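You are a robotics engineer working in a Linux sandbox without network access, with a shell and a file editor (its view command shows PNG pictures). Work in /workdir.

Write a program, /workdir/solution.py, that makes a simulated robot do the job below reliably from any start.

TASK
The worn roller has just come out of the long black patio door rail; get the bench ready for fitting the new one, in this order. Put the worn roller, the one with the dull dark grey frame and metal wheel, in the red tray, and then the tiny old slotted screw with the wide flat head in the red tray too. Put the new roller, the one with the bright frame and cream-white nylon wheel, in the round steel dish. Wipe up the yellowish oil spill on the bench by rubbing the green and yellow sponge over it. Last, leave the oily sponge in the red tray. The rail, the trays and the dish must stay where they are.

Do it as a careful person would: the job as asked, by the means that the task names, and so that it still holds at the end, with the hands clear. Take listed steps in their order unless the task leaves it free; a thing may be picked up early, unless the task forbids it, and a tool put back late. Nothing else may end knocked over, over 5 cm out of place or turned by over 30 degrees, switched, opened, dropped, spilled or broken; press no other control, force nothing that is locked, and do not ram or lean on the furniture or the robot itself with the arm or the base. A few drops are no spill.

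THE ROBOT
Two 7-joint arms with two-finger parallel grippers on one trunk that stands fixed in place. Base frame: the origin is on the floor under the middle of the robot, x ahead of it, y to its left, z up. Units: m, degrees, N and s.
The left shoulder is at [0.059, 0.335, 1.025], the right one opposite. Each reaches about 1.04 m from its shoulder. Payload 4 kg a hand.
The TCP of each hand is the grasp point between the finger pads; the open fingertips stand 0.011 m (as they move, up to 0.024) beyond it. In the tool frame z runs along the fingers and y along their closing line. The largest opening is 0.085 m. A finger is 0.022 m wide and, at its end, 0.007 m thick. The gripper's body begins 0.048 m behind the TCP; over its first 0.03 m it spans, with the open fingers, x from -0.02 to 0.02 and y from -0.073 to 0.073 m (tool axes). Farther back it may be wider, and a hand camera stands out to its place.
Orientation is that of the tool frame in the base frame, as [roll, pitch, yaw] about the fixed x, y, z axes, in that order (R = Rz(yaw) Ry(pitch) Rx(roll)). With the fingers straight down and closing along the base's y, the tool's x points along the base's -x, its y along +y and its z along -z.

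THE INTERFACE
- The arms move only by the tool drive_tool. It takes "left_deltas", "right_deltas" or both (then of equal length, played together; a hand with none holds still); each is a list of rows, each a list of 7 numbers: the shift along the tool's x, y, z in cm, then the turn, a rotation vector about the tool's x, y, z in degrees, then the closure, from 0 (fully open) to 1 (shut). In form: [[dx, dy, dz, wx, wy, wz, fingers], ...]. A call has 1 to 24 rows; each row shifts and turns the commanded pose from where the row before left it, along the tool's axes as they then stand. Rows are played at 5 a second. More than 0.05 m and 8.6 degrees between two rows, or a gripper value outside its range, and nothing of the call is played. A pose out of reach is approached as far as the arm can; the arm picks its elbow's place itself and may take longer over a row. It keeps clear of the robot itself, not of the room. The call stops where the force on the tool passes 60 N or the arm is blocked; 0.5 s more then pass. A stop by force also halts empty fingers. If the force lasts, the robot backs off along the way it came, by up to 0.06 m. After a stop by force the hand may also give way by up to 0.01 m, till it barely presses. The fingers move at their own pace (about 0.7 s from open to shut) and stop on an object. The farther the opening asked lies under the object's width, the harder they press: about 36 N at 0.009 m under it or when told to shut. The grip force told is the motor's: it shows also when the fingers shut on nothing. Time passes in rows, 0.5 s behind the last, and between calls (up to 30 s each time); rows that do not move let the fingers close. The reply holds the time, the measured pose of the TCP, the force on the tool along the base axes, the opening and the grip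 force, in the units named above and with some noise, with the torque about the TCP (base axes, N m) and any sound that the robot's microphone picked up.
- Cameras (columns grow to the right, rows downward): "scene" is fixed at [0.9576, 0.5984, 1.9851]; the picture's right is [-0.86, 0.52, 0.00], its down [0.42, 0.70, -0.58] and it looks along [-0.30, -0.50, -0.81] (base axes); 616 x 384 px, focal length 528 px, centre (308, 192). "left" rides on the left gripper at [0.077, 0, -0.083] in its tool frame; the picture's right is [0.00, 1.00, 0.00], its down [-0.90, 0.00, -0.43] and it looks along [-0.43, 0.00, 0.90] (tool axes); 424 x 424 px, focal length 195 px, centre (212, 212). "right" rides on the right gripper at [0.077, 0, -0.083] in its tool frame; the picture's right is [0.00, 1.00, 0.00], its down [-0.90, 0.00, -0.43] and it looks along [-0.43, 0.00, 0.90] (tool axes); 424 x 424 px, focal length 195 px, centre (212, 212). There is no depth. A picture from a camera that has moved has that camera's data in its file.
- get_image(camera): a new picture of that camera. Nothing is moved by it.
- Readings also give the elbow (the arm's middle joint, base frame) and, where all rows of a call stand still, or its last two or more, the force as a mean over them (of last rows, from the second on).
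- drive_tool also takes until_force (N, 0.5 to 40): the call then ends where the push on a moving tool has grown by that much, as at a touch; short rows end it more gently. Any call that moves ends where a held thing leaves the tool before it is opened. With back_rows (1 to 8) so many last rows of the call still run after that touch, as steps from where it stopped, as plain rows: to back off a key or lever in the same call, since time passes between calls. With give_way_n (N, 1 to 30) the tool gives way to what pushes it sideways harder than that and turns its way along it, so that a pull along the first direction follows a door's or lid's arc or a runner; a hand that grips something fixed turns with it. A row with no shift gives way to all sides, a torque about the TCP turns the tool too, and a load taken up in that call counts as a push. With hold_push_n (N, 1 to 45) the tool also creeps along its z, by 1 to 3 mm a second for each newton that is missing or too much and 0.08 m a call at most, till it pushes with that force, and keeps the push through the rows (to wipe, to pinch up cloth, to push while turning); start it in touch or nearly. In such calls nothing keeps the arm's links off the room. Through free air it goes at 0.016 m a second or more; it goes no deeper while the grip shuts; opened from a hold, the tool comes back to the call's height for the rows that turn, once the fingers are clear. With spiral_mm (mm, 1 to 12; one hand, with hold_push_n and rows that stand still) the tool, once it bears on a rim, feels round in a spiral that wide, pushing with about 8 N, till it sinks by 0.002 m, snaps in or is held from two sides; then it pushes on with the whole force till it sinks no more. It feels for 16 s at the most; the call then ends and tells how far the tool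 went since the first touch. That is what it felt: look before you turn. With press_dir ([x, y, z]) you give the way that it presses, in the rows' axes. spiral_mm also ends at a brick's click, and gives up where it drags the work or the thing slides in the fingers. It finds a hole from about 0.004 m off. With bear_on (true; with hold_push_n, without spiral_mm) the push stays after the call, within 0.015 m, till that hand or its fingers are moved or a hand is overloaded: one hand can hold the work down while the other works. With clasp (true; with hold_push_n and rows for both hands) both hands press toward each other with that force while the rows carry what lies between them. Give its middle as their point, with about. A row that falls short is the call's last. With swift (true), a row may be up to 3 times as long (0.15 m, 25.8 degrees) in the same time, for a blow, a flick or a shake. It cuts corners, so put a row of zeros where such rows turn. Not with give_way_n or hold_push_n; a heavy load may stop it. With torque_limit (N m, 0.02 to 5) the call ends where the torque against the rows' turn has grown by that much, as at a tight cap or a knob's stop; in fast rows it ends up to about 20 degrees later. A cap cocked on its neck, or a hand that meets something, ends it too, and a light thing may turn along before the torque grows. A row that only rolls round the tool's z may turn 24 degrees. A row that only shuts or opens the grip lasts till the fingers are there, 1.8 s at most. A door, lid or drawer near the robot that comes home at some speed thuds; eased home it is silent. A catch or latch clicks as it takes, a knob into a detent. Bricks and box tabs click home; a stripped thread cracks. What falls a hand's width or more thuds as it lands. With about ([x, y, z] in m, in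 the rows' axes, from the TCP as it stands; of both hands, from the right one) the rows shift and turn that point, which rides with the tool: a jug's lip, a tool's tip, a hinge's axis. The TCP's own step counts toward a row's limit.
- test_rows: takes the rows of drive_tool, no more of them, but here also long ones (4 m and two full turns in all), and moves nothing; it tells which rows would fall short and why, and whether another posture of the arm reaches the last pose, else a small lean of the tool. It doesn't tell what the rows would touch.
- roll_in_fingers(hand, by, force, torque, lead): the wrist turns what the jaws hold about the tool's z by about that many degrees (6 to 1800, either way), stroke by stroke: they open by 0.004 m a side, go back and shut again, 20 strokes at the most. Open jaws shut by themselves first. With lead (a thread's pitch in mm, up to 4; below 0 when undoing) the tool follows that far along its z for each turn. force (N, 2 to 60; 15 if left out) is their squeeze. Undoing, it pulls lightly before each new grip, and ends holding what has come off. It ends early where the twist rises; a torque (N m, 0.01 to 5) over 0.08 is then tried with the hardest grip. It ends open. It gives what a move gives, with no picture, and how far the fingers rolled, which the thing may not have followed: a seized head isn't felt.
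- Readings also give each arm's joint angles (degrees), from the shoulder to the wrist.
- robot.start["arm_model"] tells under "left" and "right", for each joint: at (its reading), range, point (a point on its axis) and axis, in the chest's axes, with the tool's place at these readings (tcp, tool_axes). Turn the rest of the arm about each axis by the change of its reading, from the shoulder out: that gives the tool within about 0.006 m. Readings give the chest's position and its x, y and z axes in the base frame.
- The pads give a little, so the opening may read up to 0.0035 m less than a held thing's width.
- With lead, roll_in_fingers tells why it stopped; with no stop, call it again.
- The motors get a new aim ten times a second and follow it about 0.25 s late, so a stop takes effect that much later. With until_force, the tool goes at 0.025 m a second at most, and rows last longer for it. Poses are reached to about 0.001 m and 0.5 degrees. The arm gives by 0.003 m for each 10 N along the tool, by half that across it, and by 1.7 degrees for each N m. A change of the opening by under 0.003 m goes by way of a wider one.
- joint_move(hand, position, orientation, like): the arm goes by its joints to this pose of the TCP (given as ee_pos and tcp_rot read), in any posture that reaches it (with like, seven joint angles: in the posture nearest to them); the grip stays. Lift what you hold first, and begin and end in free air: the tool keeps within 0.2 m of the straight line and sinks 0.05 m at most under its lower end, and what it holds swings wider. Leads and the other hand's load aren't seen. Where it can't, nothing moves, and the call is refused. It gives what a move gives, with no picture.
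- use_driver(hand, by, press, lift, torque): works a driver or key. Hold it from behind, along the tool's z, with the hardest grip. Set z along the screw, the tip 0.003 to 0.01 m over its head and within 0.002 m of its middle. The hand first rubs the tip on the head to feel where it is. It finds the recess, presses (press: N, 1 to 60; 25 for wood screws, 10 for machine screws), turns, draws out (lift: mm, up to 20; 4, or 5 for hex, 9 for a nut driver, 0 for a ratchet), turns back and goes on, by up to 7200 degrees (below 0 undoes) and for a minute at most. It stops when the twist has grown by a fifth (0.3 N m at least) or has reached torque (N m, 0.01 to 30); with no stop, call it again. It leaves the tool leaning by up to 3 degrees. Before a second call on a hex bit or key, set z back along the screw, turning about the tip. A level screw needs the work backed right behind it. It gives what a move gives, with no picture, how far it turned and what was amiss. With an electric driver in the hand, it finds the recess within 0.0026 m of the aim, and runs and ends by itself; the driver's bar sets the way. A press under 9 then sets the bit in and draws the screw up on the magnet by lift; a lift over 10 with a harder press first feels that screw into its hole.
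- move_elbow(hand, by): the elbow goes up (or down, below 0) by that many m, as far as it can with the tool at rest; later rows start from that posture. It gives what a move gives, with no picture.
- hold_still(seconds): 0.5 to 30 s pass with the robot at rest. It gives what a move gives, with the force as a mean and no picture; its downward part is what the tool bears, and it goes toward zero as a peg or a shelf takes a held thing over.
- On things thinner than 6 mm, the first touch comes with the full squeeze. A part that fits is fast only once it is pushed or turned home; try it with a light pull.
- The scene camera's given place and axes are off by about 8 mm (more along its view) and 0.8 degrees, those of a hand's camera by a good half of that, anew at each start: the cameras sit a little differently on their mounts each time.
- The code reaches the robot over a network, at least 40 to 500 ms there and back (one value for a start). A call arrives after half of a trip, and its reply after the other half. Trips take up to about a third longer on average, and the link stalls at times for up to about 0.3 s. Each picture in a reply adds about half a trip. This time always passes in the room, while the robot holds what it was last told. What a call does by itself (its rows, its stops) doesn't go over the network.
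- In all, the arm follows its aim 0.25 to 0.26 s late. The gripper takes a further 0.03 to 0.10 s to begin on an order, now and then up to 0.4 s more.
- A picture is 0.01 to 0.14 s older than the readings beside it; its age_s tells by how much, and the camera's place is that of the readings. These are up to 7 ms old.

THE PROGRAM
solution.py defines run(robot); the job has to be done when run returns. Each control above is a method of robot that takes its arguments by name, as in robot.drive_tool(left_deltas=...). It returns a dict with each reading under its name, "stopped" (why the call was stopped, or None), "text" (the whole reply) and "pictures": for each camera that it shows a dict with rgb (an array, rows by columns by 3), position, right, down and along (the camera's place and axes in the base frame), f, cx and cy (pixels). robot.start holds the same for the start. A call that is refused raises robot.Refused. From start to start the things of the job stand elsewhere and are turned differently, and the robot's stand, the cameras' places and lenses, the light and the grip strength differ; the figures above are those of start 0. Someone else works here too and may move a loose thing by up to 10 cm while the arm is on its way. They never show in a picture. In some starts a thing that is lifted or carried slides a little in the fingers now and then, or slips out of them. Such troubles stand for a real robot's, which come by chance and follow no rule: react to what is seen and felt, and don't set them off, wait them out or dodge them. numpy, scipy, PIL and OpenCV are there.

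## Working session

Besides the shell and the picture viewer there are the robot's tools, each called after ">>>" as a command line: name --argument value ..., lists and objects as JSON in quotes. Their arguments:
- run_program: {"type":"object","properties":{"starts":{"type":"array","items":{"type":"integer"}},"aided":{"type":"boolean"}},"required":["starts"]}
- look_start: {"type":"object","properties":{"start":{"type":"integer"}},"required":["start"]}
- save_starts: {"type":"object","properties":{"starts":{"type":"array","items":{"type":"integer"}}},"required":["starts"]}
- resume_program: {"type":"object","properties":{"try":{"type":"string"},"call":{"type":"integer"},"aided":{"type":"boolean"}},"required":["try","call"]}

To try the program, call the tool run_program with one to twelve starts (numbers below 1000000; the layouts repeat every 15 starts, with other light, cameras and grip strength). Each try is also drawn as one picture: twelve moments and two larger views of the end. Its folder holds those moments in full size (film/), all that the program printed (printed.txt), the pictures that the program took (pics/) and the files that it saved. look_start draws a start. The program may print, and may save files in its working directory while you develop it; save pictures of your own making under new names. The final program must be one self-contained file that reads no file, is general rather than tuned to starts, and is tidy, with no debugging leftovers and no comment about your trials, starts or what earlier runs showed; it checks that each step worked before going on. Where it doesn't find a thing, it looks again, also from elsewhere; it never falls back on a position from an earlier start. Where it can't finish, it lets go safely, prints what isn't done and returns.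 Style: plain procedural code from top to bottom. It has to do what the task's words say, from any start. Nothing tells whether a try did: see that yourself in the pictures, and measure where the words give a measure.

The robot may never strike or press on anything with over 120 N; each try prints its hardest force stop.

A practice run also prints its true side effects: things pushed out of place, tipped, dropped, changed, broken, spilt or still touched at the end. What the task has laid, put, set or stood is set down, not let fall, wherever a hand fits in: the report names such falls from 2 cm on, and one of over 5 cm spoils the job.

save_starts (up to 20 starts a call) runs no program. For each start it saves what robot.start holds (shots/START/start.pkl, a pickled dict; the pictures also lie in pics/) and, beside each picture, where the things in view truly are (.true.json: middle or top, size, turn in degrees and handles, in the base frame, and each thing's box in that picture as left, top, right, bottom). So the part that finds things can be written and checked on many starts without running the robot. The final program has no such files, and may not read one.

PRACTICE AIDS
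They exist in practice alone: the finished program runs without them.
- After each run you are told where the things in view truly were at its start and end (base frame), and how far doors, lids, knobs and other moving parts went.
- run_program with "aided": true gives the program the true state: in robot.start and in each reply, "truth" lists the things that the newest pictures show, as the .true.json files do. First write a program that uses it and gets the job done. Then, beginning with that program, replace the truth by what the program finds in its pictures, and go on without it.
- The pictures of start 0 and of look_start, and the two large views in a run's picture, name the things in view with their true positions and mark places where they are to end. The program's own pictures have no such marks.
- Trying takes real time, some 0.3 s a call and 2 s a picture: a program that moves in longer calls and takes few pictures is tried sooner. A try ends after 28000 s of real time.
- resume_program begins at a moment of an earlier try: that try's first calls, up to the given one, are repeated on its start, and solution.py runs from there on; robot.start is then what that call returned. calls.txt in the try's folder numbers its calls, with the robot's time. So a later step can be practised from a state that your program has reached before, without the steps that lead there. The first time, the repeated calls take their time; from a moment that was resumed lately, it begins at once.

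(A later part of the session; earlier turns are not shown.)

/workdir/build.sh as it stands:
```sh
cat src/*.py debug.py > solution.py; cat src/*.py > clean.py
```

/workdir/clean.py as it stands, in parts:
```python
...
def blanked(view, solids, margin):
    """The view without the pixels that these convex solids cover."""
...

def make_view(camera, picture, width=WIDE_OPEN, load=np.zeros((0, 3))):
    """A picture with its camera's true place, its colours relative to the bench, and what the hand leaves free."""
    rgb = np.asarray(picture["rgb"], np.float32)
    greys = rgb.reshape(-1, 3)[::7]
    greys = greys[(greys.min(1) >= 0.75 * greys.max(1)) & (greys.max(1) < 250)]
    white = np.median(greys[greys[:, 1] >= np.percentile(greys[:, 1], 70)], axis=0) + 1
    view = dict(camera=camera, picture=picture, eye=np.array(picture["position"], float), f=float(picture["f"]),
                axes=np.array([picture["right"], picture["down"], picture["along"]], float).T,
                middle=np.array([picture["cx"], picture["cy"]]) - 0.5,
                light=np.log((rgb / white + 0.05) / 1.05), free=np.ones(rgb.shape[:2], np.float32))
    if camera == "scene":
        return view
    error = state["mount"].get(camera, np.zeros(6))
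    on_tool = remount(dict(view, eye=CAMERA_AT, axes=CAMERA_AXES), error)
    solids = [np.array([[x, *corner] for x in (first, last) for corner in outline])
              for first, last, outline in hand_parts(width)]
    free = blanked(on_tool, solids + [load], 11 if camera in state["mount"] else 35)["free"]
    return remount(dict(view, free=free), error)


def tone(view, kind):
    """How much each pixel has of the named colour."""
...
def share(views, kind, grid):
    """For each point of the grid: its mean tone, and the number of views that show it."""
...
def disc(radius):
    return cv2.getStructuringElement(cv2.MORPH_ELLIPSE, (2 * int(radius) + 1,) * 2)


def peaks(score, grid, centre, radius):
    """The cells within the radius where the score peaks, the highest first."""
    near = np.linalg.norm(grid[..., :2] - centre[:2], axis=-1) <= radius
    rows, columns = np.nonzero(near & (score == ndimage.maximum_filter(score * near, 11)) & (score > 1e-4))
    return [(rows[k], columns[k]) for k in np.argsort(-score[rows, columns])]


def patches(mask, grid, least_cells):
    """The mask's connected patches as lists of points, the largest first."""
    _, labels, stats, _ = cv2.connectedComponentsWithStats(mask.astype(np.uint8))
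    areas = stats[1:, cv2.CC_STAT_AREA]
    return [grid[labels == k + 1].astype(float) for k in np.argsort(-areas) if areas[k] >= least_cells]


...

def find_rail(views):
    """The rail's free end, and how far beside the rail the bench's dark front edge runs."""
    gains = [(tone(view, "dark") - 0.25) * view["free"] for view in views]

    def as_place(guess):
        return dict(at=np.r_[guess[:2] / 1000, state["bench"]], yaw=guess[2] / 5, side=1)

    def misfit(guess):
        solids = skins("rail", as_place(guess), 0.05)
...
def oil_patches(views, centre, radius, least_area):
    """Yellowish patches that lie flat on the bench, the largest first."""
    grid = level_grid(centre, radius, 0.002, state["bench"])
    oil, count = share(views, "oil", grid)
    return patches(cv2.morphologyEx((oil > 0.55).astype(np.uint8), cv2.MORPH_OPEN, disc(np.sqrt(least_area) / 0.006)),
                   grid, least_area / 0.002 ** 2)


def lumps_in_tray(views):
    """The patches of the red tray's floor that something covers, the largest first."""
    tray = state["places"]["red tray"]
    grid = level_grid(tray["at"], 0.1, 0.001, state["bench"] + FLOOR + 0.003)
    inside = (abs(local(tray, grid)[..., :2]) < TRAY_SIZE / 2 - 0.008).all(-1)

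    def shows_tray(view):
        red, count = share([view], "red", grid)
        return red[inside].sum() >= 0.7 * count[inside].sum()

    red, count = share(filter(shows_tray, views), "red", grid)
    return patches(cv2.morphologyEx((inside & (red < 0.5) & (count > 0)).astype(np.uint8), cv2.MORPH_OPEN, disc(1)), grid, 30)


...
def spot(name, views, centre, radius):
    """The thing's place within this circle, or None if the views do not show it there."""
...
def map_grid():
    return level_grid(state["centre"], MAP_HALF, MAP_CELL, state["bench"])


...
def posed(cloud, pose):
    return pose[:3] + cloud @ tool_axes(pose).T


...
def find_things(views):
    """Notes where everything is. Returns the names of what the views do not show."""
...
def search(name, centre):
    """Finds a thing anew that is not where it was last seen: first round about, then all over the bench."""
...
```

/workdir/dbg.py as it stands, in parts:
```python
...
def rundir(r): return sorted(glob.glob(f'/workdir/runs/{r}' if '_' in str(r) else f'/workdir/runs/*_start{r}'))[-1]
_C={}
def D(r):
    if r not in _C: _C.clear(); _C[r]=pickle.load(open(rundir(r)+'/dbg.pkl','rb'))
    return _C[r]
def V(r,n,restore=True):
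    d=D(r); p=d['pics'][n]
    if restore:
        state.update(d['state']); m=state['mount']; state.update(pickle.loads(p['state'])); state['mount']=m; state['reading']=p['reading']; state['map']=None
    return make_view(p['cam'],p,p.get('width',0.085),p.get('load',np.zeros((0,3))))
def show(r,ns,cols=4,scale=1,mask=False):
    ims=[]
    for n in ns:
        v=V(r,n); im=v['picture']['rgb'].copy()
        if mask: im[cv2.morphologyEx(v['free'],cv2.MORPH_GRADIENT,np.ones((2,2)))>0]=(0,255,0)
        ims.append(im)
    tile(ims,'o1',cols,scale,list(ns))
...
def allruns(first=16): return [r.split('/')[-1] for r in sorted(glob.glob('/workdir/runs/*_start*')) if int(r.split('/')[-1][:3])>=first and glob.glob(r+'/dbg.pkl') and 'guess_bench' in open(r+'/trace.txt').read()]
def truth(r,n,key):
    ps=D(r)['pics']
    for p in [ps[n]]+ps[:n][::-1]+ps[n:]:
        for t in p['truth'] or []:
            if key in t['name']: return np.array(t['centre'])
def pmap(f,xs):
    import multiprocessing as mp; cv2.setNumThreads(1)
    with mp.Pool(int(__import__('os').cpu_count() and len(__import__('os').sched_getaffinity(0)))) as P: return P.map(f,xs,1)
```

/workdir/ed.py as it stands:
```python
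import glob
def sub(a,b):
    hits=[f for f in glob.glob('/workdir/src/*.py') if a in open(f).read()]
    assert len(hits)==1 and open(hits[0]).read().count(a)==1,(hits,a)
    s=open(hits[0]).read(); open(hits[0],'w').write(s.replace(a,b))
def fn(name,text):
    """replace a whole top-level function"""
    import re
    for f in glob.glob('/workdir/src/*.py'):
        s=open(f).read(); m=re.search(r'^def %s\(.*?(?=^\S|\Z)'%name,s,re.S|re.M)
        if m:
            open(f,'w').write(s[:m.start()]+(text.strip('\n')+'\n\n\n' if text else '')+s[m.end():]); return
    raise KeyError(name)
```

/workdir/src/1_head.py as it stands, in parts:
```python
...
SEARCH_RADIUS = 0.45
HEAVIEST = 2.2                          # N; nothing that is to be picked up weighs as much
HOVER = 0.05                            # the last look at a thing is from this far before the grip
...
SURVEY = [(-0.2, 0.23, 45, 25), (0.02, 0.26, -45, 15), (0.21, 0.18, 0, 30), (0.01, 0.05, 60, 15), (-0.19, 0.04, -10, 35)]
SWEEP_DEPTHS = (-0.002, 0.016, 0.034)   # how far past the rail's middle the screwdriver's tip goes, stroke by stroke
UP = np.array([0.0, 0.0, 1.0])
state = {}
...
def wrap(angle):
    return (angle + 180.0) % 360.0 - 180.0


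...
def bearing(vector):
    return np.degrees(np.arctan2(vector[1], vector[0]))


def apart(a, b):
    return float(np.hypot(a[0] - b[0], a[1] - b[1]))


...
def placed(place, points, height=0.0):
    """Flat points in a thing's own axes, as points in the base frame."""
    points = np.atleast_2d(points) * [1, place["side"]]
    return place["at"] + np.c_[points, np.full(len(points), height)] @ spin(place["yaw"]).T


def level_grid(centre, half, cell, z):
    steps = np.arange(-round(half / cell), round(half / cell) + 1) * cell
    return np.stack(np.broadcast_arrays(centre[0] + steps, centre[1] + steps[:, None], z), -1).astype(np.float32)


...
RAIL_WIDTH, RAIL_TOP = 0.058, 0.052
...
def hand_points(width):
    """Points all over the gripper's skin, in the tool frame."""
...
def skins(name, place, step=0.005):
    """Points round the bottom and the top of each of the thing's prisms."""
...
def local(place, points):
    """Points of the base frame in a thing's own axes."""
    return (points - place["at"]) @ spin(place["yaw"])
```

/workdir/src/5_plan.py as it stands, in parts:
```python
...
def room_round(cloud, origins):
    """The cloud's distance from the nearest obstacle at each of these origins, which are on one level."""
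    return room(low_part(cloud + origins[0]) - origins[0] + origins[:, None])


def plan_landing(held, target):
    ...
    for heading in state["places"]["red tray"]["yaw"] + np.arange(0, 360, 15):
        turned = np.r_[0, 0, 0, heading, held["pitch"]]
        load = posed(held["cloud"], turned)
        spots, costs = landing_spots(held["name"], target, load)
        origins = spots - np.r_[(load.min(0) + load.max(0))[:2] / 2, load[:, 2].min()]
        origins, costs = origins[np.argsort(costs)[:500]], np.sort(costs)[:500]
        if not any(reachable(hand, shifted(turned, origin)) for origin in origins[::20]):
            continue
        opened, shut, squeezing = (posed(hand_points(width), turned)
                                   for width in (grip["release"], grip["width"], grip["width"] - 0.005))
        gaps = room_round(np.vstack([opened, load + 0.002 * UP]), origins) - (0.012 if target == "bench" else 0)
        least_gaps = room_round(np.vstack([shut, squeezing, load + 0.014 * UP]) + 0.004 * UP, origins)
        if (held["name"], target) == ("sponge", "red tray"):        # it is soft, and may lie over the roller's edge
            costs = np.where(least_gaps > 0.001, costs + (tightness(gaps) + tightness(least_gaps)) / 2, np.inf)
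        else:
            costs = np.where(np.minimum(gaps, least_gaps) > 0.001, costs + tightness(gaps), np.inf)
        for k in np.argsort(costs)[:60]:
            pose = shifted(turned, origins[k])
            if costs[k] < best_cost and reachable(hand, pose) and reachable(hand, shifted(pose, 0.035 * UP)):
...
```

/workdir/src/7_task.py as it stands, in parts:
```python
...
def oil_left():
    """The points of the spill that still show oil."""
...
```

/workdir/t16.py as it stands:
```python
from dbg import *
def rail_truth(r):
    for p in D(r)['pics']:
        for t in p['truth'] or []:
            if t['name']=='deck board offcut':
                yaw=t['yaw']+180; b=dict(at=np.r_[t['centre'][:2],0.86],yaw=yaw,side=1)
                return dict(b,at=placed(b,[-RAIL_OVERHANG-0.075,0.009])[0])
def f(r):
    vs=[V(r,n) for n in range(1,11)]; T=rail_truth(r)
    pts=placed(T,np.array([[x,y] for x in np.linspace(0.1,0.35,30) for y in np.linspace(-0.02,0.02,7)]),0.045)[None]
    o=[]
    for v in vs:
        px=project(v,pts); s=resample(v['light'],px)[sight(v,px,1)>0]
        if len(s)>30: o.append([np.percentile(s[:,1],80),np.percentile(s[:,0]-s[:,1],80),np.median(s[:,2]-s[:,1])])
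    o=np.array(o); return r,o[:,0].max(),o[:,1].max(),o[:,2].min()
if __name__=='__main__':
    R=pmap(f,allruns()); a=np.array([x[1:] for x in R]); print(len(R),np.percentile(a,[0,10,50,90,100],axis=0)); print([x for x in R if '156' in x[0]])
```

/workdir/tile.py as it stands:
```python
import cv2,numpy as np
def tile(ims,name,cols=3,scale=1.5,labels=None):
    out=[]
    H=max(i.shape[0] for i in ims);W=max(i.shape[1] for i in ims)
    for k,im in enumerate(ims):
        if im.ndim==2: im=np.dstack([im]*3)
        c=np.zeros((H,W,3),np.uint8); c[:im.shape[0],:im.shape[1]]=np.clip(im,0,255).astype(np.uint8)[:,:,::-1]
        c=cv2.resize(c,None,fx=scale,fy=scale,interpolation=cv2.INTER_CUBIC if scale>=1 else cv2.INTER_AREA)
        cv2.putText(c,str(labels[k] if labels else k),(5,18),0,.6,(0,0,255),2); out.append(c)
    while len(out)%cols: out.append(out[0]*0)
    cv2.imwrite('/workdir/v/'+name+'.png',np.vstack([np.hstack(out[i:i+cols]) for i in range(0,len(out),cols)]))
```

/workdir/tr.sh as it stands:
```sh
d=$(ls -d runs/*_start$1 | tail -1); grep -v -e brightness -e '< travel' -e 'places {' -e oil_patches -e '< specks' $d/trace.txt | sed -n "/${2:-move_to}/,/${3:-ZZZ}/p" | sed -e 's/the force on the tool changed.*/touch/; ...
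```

```bash
cd /workdir; python - <<'E'
from ed import *
fn('find_rail','''
def dark_bars(views):
    """Long dark patches as wide as the rail, the darkest first, as (the end toward the work, the direction)."""
    grid = level_grid(state["centre"], 0.6, 0.003, state["bench"] + RAIL_TOP - 0.012)
    dark, count = share(views, "dark", grid)
    bars = []
    for least in (0.85, 0.7, 0.55, 0.4, 0.25):
        for patch in patches(opened((dark > least) & (count > 1), 6), grid, 600):
            middle = patch[:, :2].mean(0)
            along, across = np.linalg.svd(patch[:, :2] - middle, full_matrices=False)[2]
            along = along * np.sign(along @ (middle - state["centre"][:2]))
            if abs(np.ptp(patch[:, :2] @ across) - RAIL_WIDTH) < 0.02 and np.ptp(patch[:, :2] @ along) > 0.18:
                bars.append((middle + along * ((patch[:, :2] - middle) @ along).min(), along))
    return bars


def find_rail(views):
    """The rail's free end, and how far beside the rail the bench's dark front edge runs."""
    gains = [(tone(view, "dark") - 0.25) * view["free"] for view in views]

    def as_place(guess):
        return dict(at=np.r_[guess[:2] / 1000, state["bench"]], yaw=guess[2] / 5, side=1)

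    def misfit(guess):
        solids = skins("rail", as_place(guess), 0.05)
        return -sum((gain * (1 - blanked(view, solids, 1)["free"])).sum() for gain, view in zip(gains, views))

    fits = []
    for end, along in dark_bars(views)[:2]:
        guess = np.r_[(end - 0.04 * along) * 1000, bearing(along) * 5]          # the worn roller hides the very end
        for stride in (8, -6, 4):
            guess = minimize(misfit, guess, method="Nelder-Mead",
                             options=dict(initial_simplex=guess + stride * np.eye(4, 3), xatol=0.3, fatol=5)).x
        fits.append(guess)
    if not fits:
        return None
    rail = as_place(min(fits, key=misfit))
    rail["at"] = placed(rail, [-0.002, 0])[0]                                   # the sawn end is bright
    offsets = np.arange(0.05, 0.3, 0.002)
    lines = np.array([placed(rail, np.c_[np.linspace(-0.35, -0.05, 30), np.full(30, y)]) for y in offsets])
    trim = share(views, "dark", lines)[0].mean(1) > 0.6
    return dict(rail, edge=offsets[trim.argmax() if trim.any() else -1])
''')
sub('''def peaks(score''','''def opened(mask, radius):
    """The mask without its parts that a disc of this radius (in cells) does not fit into."""
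    return cv2.morphologyEx(mask.astype(np.uint8), cv2.MORPH_OPEN, disc(radius))


def peaks(score''')
sub('''    oil, count = share(views, "oil", grid)
    return patches(cv2.morphologyEx((oil > 0.55).astype(np.uint8), cv2.MORPH_OPEN, disc(np.sqrt(least_area) / 0.006)),
                   grid, least_area / 0.002 ** 2)''','''    oil = opened(share(views, "oil", grid)[0] > 0.55, np.sqrt(least_area) / 0.006)
    return patches(oil, grid, least_area / 0.002 ** 2)''')
sub('''patches(cv2.morphologyEx((inside & (red < 0.5) & (count > 0)).astype(np.uint8), cv2.MORPH_OPEN, disc(1)), grid, 30)''','''patches(opened(inside & (red < 0.5) & (count > 0), 1), grid, 30)''')
sub('''        opened, shut, squeezing = (posed(hand_points(width), turned)
                                   for width in (grip["release"], grip["width"], grip["width"] - 0.005))
        gaps = room_round(np.vstack([opened, load''','''        released, shut, squeezing = (posed(hand_points(width), turned)
                                     for width in (grip["release"], grip["width"], grip["width"] - 0.005))
        gaps = room_round(np.vstack([released, load''')
E
sh build.sh; cat > t17.py <<'E'
from t16 import *
def g(r):
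    vs=[V(r,n) for n in range(1,11)]; T=rail_truth(r); state['bench']=0.86; state['centre'][2]=0.86
    b=dark_bars(vs); p=find_rail(vs)
    if not p: return r,len(b),None
    return r,len(b),np.r_[local(T,p['at'])[:2]*1000,wrap(p['yaw']-T['yaw']),p['edge']*1000]
if __name__=='__main__':
    R=pmap(g,allruns()); print([x[0] for x in R if x[2] is None]); a=np.array([x[2] for x in R if x[2] is not None]); print(np.percentile(a,[0,10,50,90,100],axis=0)); print(min(x[1] for x in R),[x for x in R if x[2] is not None and (abs(x[2][:2]).max()>3.5 or '156' in x[0])])
E
time python t17.py; cat t11.py
```

```text
[]
[[-3.1395 -1.9554 -0.5494 76.    ]
 [-2.3642 -1.0818 -0.3975 78.    ]
 [-0.5319  0.1659 -0.1706 80.    ]
 [ 0.2658  1.1812  0.0379 80.    ]
 [ 1.5463  1.7677  0.4071 82.    ]]
1 [('031_start156', 2, array([-2.3409,  0.9022, -0.3447, 80.    ]))]
from dbg import *
def f(r):
    d=D(r); vs=[V(r,n) for n in range(1,11)]; V(r,11); out=r[4:]
    for b in (0.855,0.8597):
        state.update(bench=b,places={},scrap=[],map=None); out+=' %s'%find_things(vs)
        if b<0.858:
            def tv(h,g): raise GiveUp(g)
            clean.travel=tv; state['working']='left'
            try: feel_bench(vs)
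            except GiveUp as e: g=e.args[0]; out+=' touch %s %.0f'%(g[:2].round(2),1000*min(apart(g,t['centre']) for p in d['pics'][:10] for t in p['truth']))
    t=truth(r,5,'slotted')
    out+=' '+' '.join('%.0f'%(1000*apart(state['places'][a]['at'],truth(r,5,b))) for a,b in(('worn roller','worn door'),('new roller','new nylon')) if a in state['places'])
    return out+' specks '+str([(round(float(s),3),t is not None and round(apart(p,t)*1000)) for s,p in state['specks']])
print('\n'.join(pmap(f,allruns())))
real	0m27.938s
user	0m54.198s
sys	0m0.880s
```

```bash
cd /workdir; sh tr.sh 171 'close_on worn' 'close_on => True' | grep -v spot | head -30; sh tr.sh 178 '> search new' '< search' | grep spot;  sh tr.sh 178 'move_to new' '> search new' | grep -e 'spot new' -e '>' | tail -8 | cut -c1-140
```

```text
 > close_on worn roller {hand=left pose=[ 0.4549 0.1496 0.9366 -70.5035 0. ] opening=0.0695 way=[-0. -0. 1.] cost=2.302 goal=red tray}
 #34 left 3 t 110.7 [0.4541, 0.1514, 0.9865] F [0.0, 0.4, 0.2] w 0.0693 g 0.0 
 #35 left 2 t 111.7 [0.4547, 0.149, 0.9856] F [-0.3, -0.4, 0.3] w 0.0693 g 0.1 
 #36 left 6 uf=5 t 113.5 [0.4554, 0.1494, 0.9563] F [0.1, -0.3, -0.1] w 0.0693 g 0.1 
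 #37 left 5 uf=4 t 115.0 [0.4547, 0.1513, 0.9372] F [-0.3, -0.7, 0.1] w 0.0693 g 0.0 
 #38 left 6 t 117.2 [0.4548, 0.1513, 0.9374] F [-0.3, 0.1, 0.1] w 0.0416 g 24.9 
 > lift worn roller left [-0. -0. 1.]
 #39 left 4 t 118.6 [0.4544, 0.1502, 0.9551] F [-0.7, 0.4, -1.5] w 0.0416 g 25.7 
 #40 hold_ left 0 t 120.2 [0.4542, 0.1502, 0.9547] F [0.1, 0.1, -2.2] w 0.0416 g 25.2 
 #41 left 5 uf=8 t 121.8 [0.4543, 0.151, 0.9375] F [-0.1, -0.1, -1.0] w 0.0416 g 24.9 
 < lift => False (8.3s)
 #42 left 3 t 123.4 [0.4542, 0.151, 0.9375] F [0.6, -0.2, -0.2] w 0.0697 g 0.1 
 #43 left 4 t 124.7 [0.455, 0.1498, 0.9877] F [-0.1, -0.1, 0.0] w 0.0697 g 0.0 
 < close_on => False (25.5s)
 < plan_grip worn roller red tray => {hand=left pose=[ 0.4549 0.1496 0.9366 -70.5035 0. ] opening=0.0695 way=[-0. -0. 1.] cost=2.303 goal=red tray} (6.9s)
 #44 left 3 t 132.9 [0.4554, 0.1482, 1.051] F [0.5, -0.2, 0.3] w 0.0848 g 0.2 
 #45 pic v13 left
 < plan_grip worn roller red tray => {hand=left pose=[ 0.4547 0.1494 0.9366 -71.7912 0. ] opening=0.0695 way=[-0. -0. 1.] cost=2.5 goal=red tray} (6.6s)
 #46 left 3 t 141.5 [0.454, 0.1508, 0.9867] F [-0.3, 0.3, 0.1] w 0.0848 g 0.1 
 #47 pic v14 left
 < plan_grip worn roller red tray => {hand=left pose=[ 0.4546 0.1495 0.9366 -71.4595 0. ] opening=0.0695 way=[-0. -0. 1.] cost=2.418 goal=red tray} (6.6s)
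 > close_on worn roller {hand=left pose=[ 0.4546 0.1495 0.9366 -71.4595 0. ] opening=0.0695 way=[-0. -0. 1.] cost=2.418 goal=red tray}
 #48 left 3 t 149.8 [0.4541, 0.1508, 0.987] F [-0.1, 0.4, 0.3] w 0.0692 g 0.1 
 #49 left 2 t 150.8 [0.4546, 0.15, 0.9856] F [0.0, 0.2, -0.2] w 0.0692 g 0.1 
 #50 left 6 uf=5 t 152.6 [0.455, 0.1491, 0.9564] F [0.7, 0.1, -0.5] w 0.0692 g 0.1 
 #51 left 5 uf=4 t 154.2 [0.4549, 0.1497, 0.9369] F [0.2, 0.0, 0.9] w 0.0692 g 0.1 
 #52 left 6 t 156.3 [0.455, 0.1497, 0.9373] F [0.2, 0.0, 0.3] w 0.0417 g 25.0 
 > lift worn roller left [-0. -0. 1.]
 #53 left 4 t 157.7 [0.4535, 0.1497, 0.9555] F [0.1, 0.8, -0.3] w 0.0417 g 25.1 
 #54 hold_ left 0 t 159.3 [0.4533, 0.1497, 0.955] F [-1.2, -0.5, -0.4] w 0.0417 g 24.6 
 < spot new roller [v73,v74] [ 0.477 -0.2509 0.8636] 0.19 => {at=[ 0.4757 -0.2503 0.8638] score=0.4248 yaw=89.79} 
 < set_down => None (14.1s)
 < deliver => None (19.2s)
 > look_after new roller
 < spot dish [v72] [ 0.4822 -0.2564 0.8598] 0.008 => {at=[ 0.4813 -0.2583 0.8598] score=0.2842 yaw=0} 
 < spot screwdriver [v72] [ 0.7487 -0.2448 0.8598] 0.008 => None 
 < spot screwdriver [v72] [ 0.7487 -0.2448 0.8598] 0.12 => None 
 < spot new roller [v72] [ 0.477 -0.2509 0.8636] 0.035 => None 
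 > search new roller [ 0.477 -0.2509 0.8636]
```

```bash
cd /workdir; python - <<'E'
import glob,re,numpy as np,collections
W=collections.defaultdict(list)
for f in glob.glob('runs/02[789]*/trace.txt')+glob.glob('runs/03*/trace.txt'):
    for l in open(f):
        m=re.search(r'> lift (\w+)',l)
        if m: n=m[1]
        m=re.search(r'hold_ .* F (\[.*?\])',l)
        if m: W[n].append(np.linalg.norm(eval(m[1])))
for n,w in W.items(): print(n,len(w),np.percentile(w,[50,90,100]).round(1))
E
grep -A9 'close_on screw' runs/026_start127/trace.txt | tail -4 | cut -c1-140
```

```text
worn 38 [1.1 1.6 2.2]
screwdriver 49 [1.2 1.8 1.9]
screw 33 [0.7 1.2 1.3]
new 34 [0.7 1.3 1.7]
sponge 39 [0.7 1.2 1.4]
      #71 drive right 1  t 171.9 [0.5023, -0.3804, 0.8872] F [-0.2, 1.2, 0.6] w 0.0395 g 0.1 
      #72 drive right 6  t 174.6 [0.5017, -0.3803, 0.8877] F [0.2, -0.7, 1.8] w 0.0083 g 26.3 
      #73 drive right 6  t 176.4 [0.5019, -0.3553, 0.9355] F [-1.6, -1.4, -3.6] w 0.0083 g 25.7 
    < close_on => True (13.8s)
```

```bash
cd /workdir; python - <<'E'
from ed import *
sub('HEAVIEST = 2.2 ','HEAVIEST = 2.8 ')
sub('''SWEEP_DEPTHS = (-0.002, 0.016, 0.034)   # how far past the rail's middle the screwdriver's tip goes, stroke by stroke''','''# How far past the rail's middle the screwdriver's tip goes under it, stroke by stroke.
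SWEEP_DEPTHS = (-0.002, 0.016, 0.034, -0.005)''')
E
sh build.sh; python - <<'E'
from dbg import *
ims=[]
for r in('031_start156','031_start171','031_start186','028_start141'):
    ims+=[D(r)['pics'][n]['rgb'] for n in(6,)]
tile(ims,'o1',4,0.75,[156,171,186,141])
E
sed -i 's/pmap(f,allruns())/pmap(f,sys.argv[1:] or allruns())/' t11.py; python t11.py 031_start156
```

```text
start156 ['new roller', 'worn roller'] touch [ 0.53 -0.03] 148 [] 2 1 specks [(0.029, 2)]
```

View /workdir/v/o1.png

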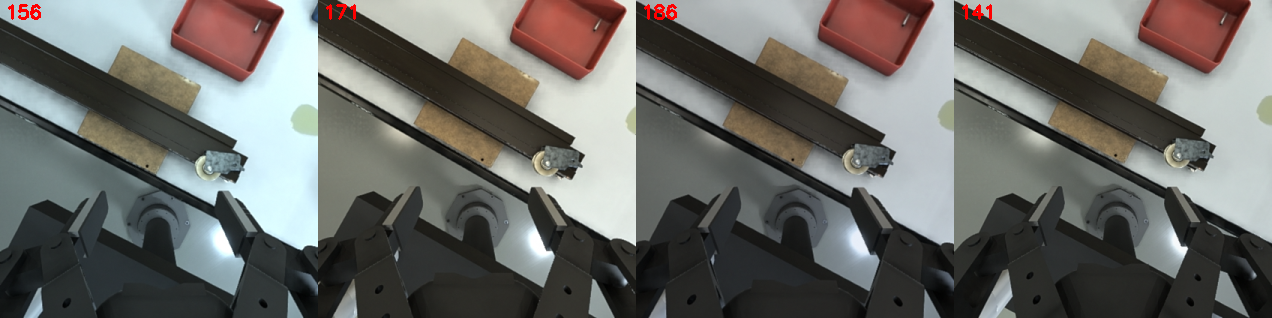

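```bash
cd /workdir; python - <<'E'
from ed import *
sub('''    rgb = np.asarray(picture["rgb"], np.float32)
    greys = rgb.reshape(-1, 3)[::7]
    greys = greys[(greys.min(1) >= 0.75 * greys.max(1)) & (greys.max(1) < 250)]
    white = np.median(greys[greys[:, 1] >= np.percentile(greys[:, 1], 70)], axis=0) + 1
''','''    light = np.log((beside_bench(np.asarray(picture["rgb"], np.float32)) + 0.05) / 1.05)
''')
sub('''light=np.log((rgb / white + 0.05) / 1.05), free=np.ones(rgb.shape[:2], np.float32))''','''light=light, free=np.ones(light.shape[:2], np.float32))''')
sub('''def make_view(''','''def beside_bench(rgb):
    """The colours as parts of the bare bench's colour; what is overexposed is taken to be colourless."""
    greys = rgb.reshape(-1, 3)[::7] + 1
    greys = greys[greys.min(1) >= 0.7 * greys.max(1)]
    sound = greys[greys.max(1) < 250]
    cast = np.median(sound[sound[:, 1] >= np.percentile(sound[:, 1], 70)], axis=0)
    parts = rgb * (cast[1] / cast / np.percentile(greys[:, 1], 85)).astype(np.float32)
    return np.where(rgb < 250, parts, parts.max(2, keepdims=True))


def make_view(''')
E
sh build.sh; cat > t18.py <<'E'
from dbg import *
def f(r):
    o=[]
    for n in(0,2,4,7,9):
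        rgb=D(r)['pics'][n]['rgb'].astype(np.float32); g=rgb.reshape(-1,3); g=g[g.min(1)>=0.7*g.max(1)]; w=np.median(g[g[:,1]>np.percentile(g[:,1],70)],0)
        G=rgb[...,1]; hp=G-cv2.medianBlur(G,3); gx=abs(np.diff(G,axis=1)); 
        o.append([w[1],np.log(w[0]/w[1]),np.log(w[2]/w[1]),(rgb.max(2)>=250).mean(),hp[G>np.percentile(G,60)].clip(-8,8).std(),np.percentile(gx,99.8)/w[1],D(r)['pics'][n]['f']])
    return o
a=np.array(pmap(f,allruns())); np.set_printoptions(precision=2)
print('level red blue clipped noise sharp f'); print(np.percentile(a[:,0],[0,5,50,95,100],axis=0)); print(np.percentile(a[:,1:].reshape(-1,7),[0,5,50,95,100],axis=0))
E
python t18.py
```

```text
level red blue clipped noise sharp f
[[172.    -0.07  -0.07   0.     1.21   0.31 341.5 ]
 [184.6   -0.06  -0.06   0.     1.31   0.35 372.45]
 [222.    -0.02  -0.02   0.01   1.71   0.57 427.95]
 [241.05   0.03   0.01   0.08   2.18   0.79 527.5 ]
 [255.     0.06   0.02   0.31   2.35   0.82 527.5 ]]
[[   nan    nan    nan   0.     0.64    nan 194.9 ]
 [   nan    nan    nan   0.     0.78    nan 194.9 ]
 [   nan    nan    nan   0.     1.03    nan 194.9 ]
 [   nan    nan    nan   0.23   1.41    nan 194.9 ]
 [   nan    nan    nan   0.36   1.74    nan 194.9 ]]
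numpy/_core/fromnumeric.py:3860: RuntimeWarning: Mean of empty slice.
  return _methods._mean(a, axis=axis, dtype=dtype,
numpy/_core/_methods.py:136: RuntimeWarning: invalid value encountered in divide
  ret = um.true_divide(
```

```bash
cd /workdir; sed -i 's/g\[g\[:,1\]>np/g[g[:,1]>=np/' t18.py; cat >> t18.py <<'E'
R=allruns(); print([(R[k],a[k,1:,0].tolist(),a[k,1:,3].round(2).tolist()) for k in np.argsort(-a[:,1:,3].max(1))[:4]]); print([(R[k],a[k,1:,0].tolist()) for k in np.argsort(a[:,1:,0].min(1))[:2]])
E
python t18.py | tail -7; python dbg.py 031_start156 1 2 3 4 5 6 7 8 9 10 >/dev/null; python - <<'E'
from dbg import *
show('031_start156',[2,4,7,8,9],5,0.6)
E
```

```text
[[178.    -0.16  -0.05   0.     0.64   0.2  194.9 ]
 [188.    -0.07  -0.04   0.     0.78   0.24 194.9 ]
 [212.    -0.02  -0.01   0.     1.03   0.38 194.9 ]
 [253.     0.01   0.02   0.23   1.41   0.64 194.9 ]
 [255.     0.04   0.08   0.36   1.74   0.82 194.9 ]]
[('031_start156', [255.0, 255.0, 231.0, 249.0], [0.36, 0.28, 0.09, 0.23]), ('022_start7', [209.0, 205.0, 255.0, 220.0], [0.0, 0.0, 0.36, 0.0]), ('016_start13', [255.0, 244.0, 210.0, 193.0], [0.33, 0.05, 0.0, 0.0]), ('018_start13', [255.0, 229.0, 204.0, 193.0], [0.33, 0.0, 0.0, 0.0])]
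[('026_start126', [211.0, 220.0, 178.0, 191.0]), ('026_start125', [231.0, 213.0, 203.0, 181.0])]
```

View /workdir/v/o1.png

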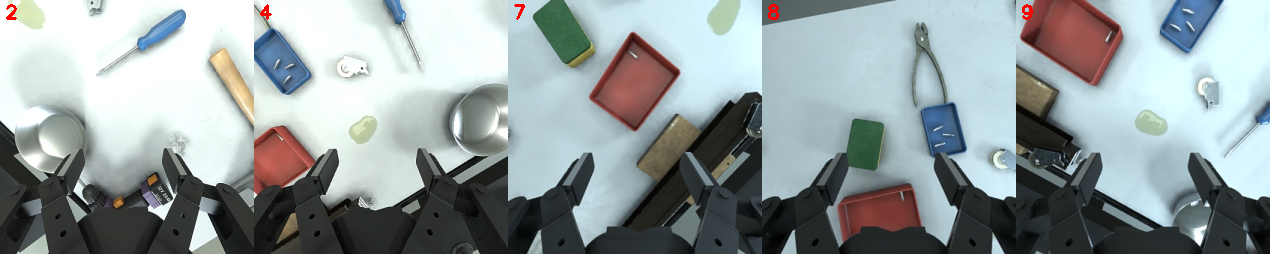

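```bash
cd /workdir; python t16.py; cat > t19.py <<'E'
"""replay of vision under changed exposure / cast / blur / noise"""
from dbg import *
import re,zlib
MODE=sys.argv[1]
def aug(r):
    rng=np.random.default_rng(zlib.crc32((r+MODE).encode())); A={}
    for c in('scene','left','right'):
        A[c]=dict(gain={'n':1,'b':rng.uniform(1.05,1.2),'d':rng.uniform(0.65,0.9)}[MODE[0]]*np.exp(rng.normal(0,0.03,3)*(MODE!='n')),blur=rng.uniform(0.01,0.65)*(MODE!='n'),noise=rng.uniform(0,2)*(MODE!='n'))
    for p in D(r)['pics']:
        a=A[p['cam']]; im=p['rgb'].astype(np.float32)
        if a['blur']: im=cv2.GaussianBlur(im,(0,0),a['blur'])
        p['rgb']=np.clip(im*a['gain']+rng.normal(0,1,im.shape)*a['noise'],0,255).astype(np.uint8)
KEY={'worn roller':'worn door','new roller':'new nylon','screw':'slotted','sponge':'sponge','dish':'parts dish','red tray':'red scrap'}
def f(r):
  try:
    _=clean; import dbg; dbg._C.clear(); aug(r); out=[]
    vs=[V(r,n) for n in range(1,11)]; V(r,11); spill0=state['spill']; n0=len(state['specks']); cl0=state['clutter']
    t=truth(r,5,'slotted'); had=t is not None and any(apart(p,t)<0.008 for s,p in state['specks'])
    state.update(places={},scrap=[],map=None); m=find_things(vs)
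    if m: out.append('MISSING %s'%m)
    for a in KEY:
        if a in state['places'] and apart(state['places'][a]['at'],truth(r,5,KEY[a]))>0.004: out.append('off %s %.0f'%(a,1000*apart(state['places'][a]['at'],truth(r,5,KEY[a]))))
    if abs(len(state['spill'])/len(spill0)-1)>0.3 or apart(state['spill'].mean(0),spill0.mean(0))>0.005: out.append('spill %d/%d'%(len(state['spill']),len(spill0)))
    if had and not any(apart(p,t)<0.008 for s,p in state['specks']): out.append('lost speck')
    fs=[round(float(s),3) for s,p in state['specks'] if t is None or apart(p,t)>0.008]
    if fs and max(fs)>0.02: out.append('false specks %s'%fs)
    if len(state['scrap'])!=1: out.append('scrap %d'%len(state['scrap']))
    near=np.linalg.norm(map_grid()-state['centre'],axis=-1)<0.3; dc=((state['clutter']>0.002)&near).sum()-((cl0>0.002)&near).sum()
    if dc>300: out.append('clutter +%d'%dc)
    lastpic=None
    for l in open(rundir(r)+'/trace.txt'):
        m=re.search(r'pic v(\d+)',l)
        if m: lastpic=int(m[1])
        m=re.search(r'< spot ([a-z ]+) \[([v\d,]+)\] \[(.*?)\] (0.015|0.035|0.012|0.12) => {at=\[(.*?)\]',l)
        if m and m[1] in KEY and (m[4]!='0.12' or m[1]=='screw'):
            views=[V(r,int(x[1:])) for x in m[2].split(',')]
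            p=spot(m[1],views,np.array(m[3].split(),float),float(m[4])); was=np.array(m[5].split(),float)
            if not p: out.append('lost %s %s'%(m[1],m[2]))
            elif apart(p['at'],was)>0.003: out.append('shift %s %s %.0f'%(m[1],m[2],1000*apart(p['at'],was)))
        if '< oil_left => []' in l:
            v=V(r,lastpic); clean.look_past_load=lambda p:v; o=oil_left()
            if len(o): out.append('FALSE OIL v%d %d'%(lastpic,len(o)))
    return r[4:]+': '+'; '.join(out) if out else ''
  except Exception as e: import traceback; return r+' EXC '+traceback.format_exc()[-200:]
R=sys.argv[2:] or [r for r in allruns(27) if not r.startswith('029') and r not in('031_start156','027_start133','027_start130')]
print(len(R),'\n'.join(filter(None,pmap(f,R))))
E
time python t19.py n
```

```text
60 [[-1.3645  0.0954 -0.1972]
 [-1.2849  0.1203 -0.1932]
 [-1.2245  0.1311 -0.1735]
 [-1.1572  0.1422 -0.1609]
 [-1.1159  0.1597 -0.1358]]
[('031_start156', np.float32(-1.1500362), np.float32(0.09967394), np.float32(-0.14382255))]
28 start171: shift sponge v33 4
real	3m26.002s
user	6m33.411s
sys	0m6.949s
```

```bash
cd /workdir; python t19.py b; python t19.py d
```

```text
28 start127: lost screw v17
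start137: shift sponge v25 4; shift sponge v26 4
start140: shift sponge v26 6
start147: shift dish v29 4
start148: shift screw v33 4
start163: shift screw v35 5
start178: MISSING ['new roller']
28 start127: shift sponge v27 5; shift sponge v30 4
start147: shift sponge v34 4
start163: shift screw v35 5
start171: shift sponge v33 4
start178: shift sponge v76 4
```

```bash
cd /workdir; cp -r src bak/src_031; python - <<'E'
import ast,re
s=open('clean.py').read(); t=ast.parse(s)
names=[n.name for n in t.body if isinstance(n,(ast.FunctionDef,ast.ClassDef))]+[x.id for n in t.body if isinstance(n,ast.Assign) for g in n.targets for x in ast.walk(g) if isinstance(x,ast.Name)]
used=[n.id for n in ast.walk(t) if isinstance(n,ast.Name) and isinstance(n.ctx,ast.Load)]
print('unused',[n for n in names if n not in used])
for f in t.body:
    if isinstance(f,ast.FunctionDef):
        st={n.id for n in ast.walk(f) if isinstance(n,ast.Name) and isinstance(n.ctx,ast.Store)}|{a.arg for a in f.args.args}
        ld={n.id for n in ast.walk(f) if isinstance(n,ast.Name) and isinstance(n.ctx,ast.Load)}
        if st-ld-{'_'}: print(f.name,'unused',st-ld-{'_'})
        if st&set(names): print(f.name,'shadows',st&set(names))
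print([(i+1,len(l)) for i,l in enumerate(s.split('\n')) if len(l)>125]); print(sum(len(l)>120 for l in s.split('\n')))
E
```

```text
unused ['run']
[(587, 126), (749, 126), (882, 128), (942, 127), (1104, 128)]
12
```

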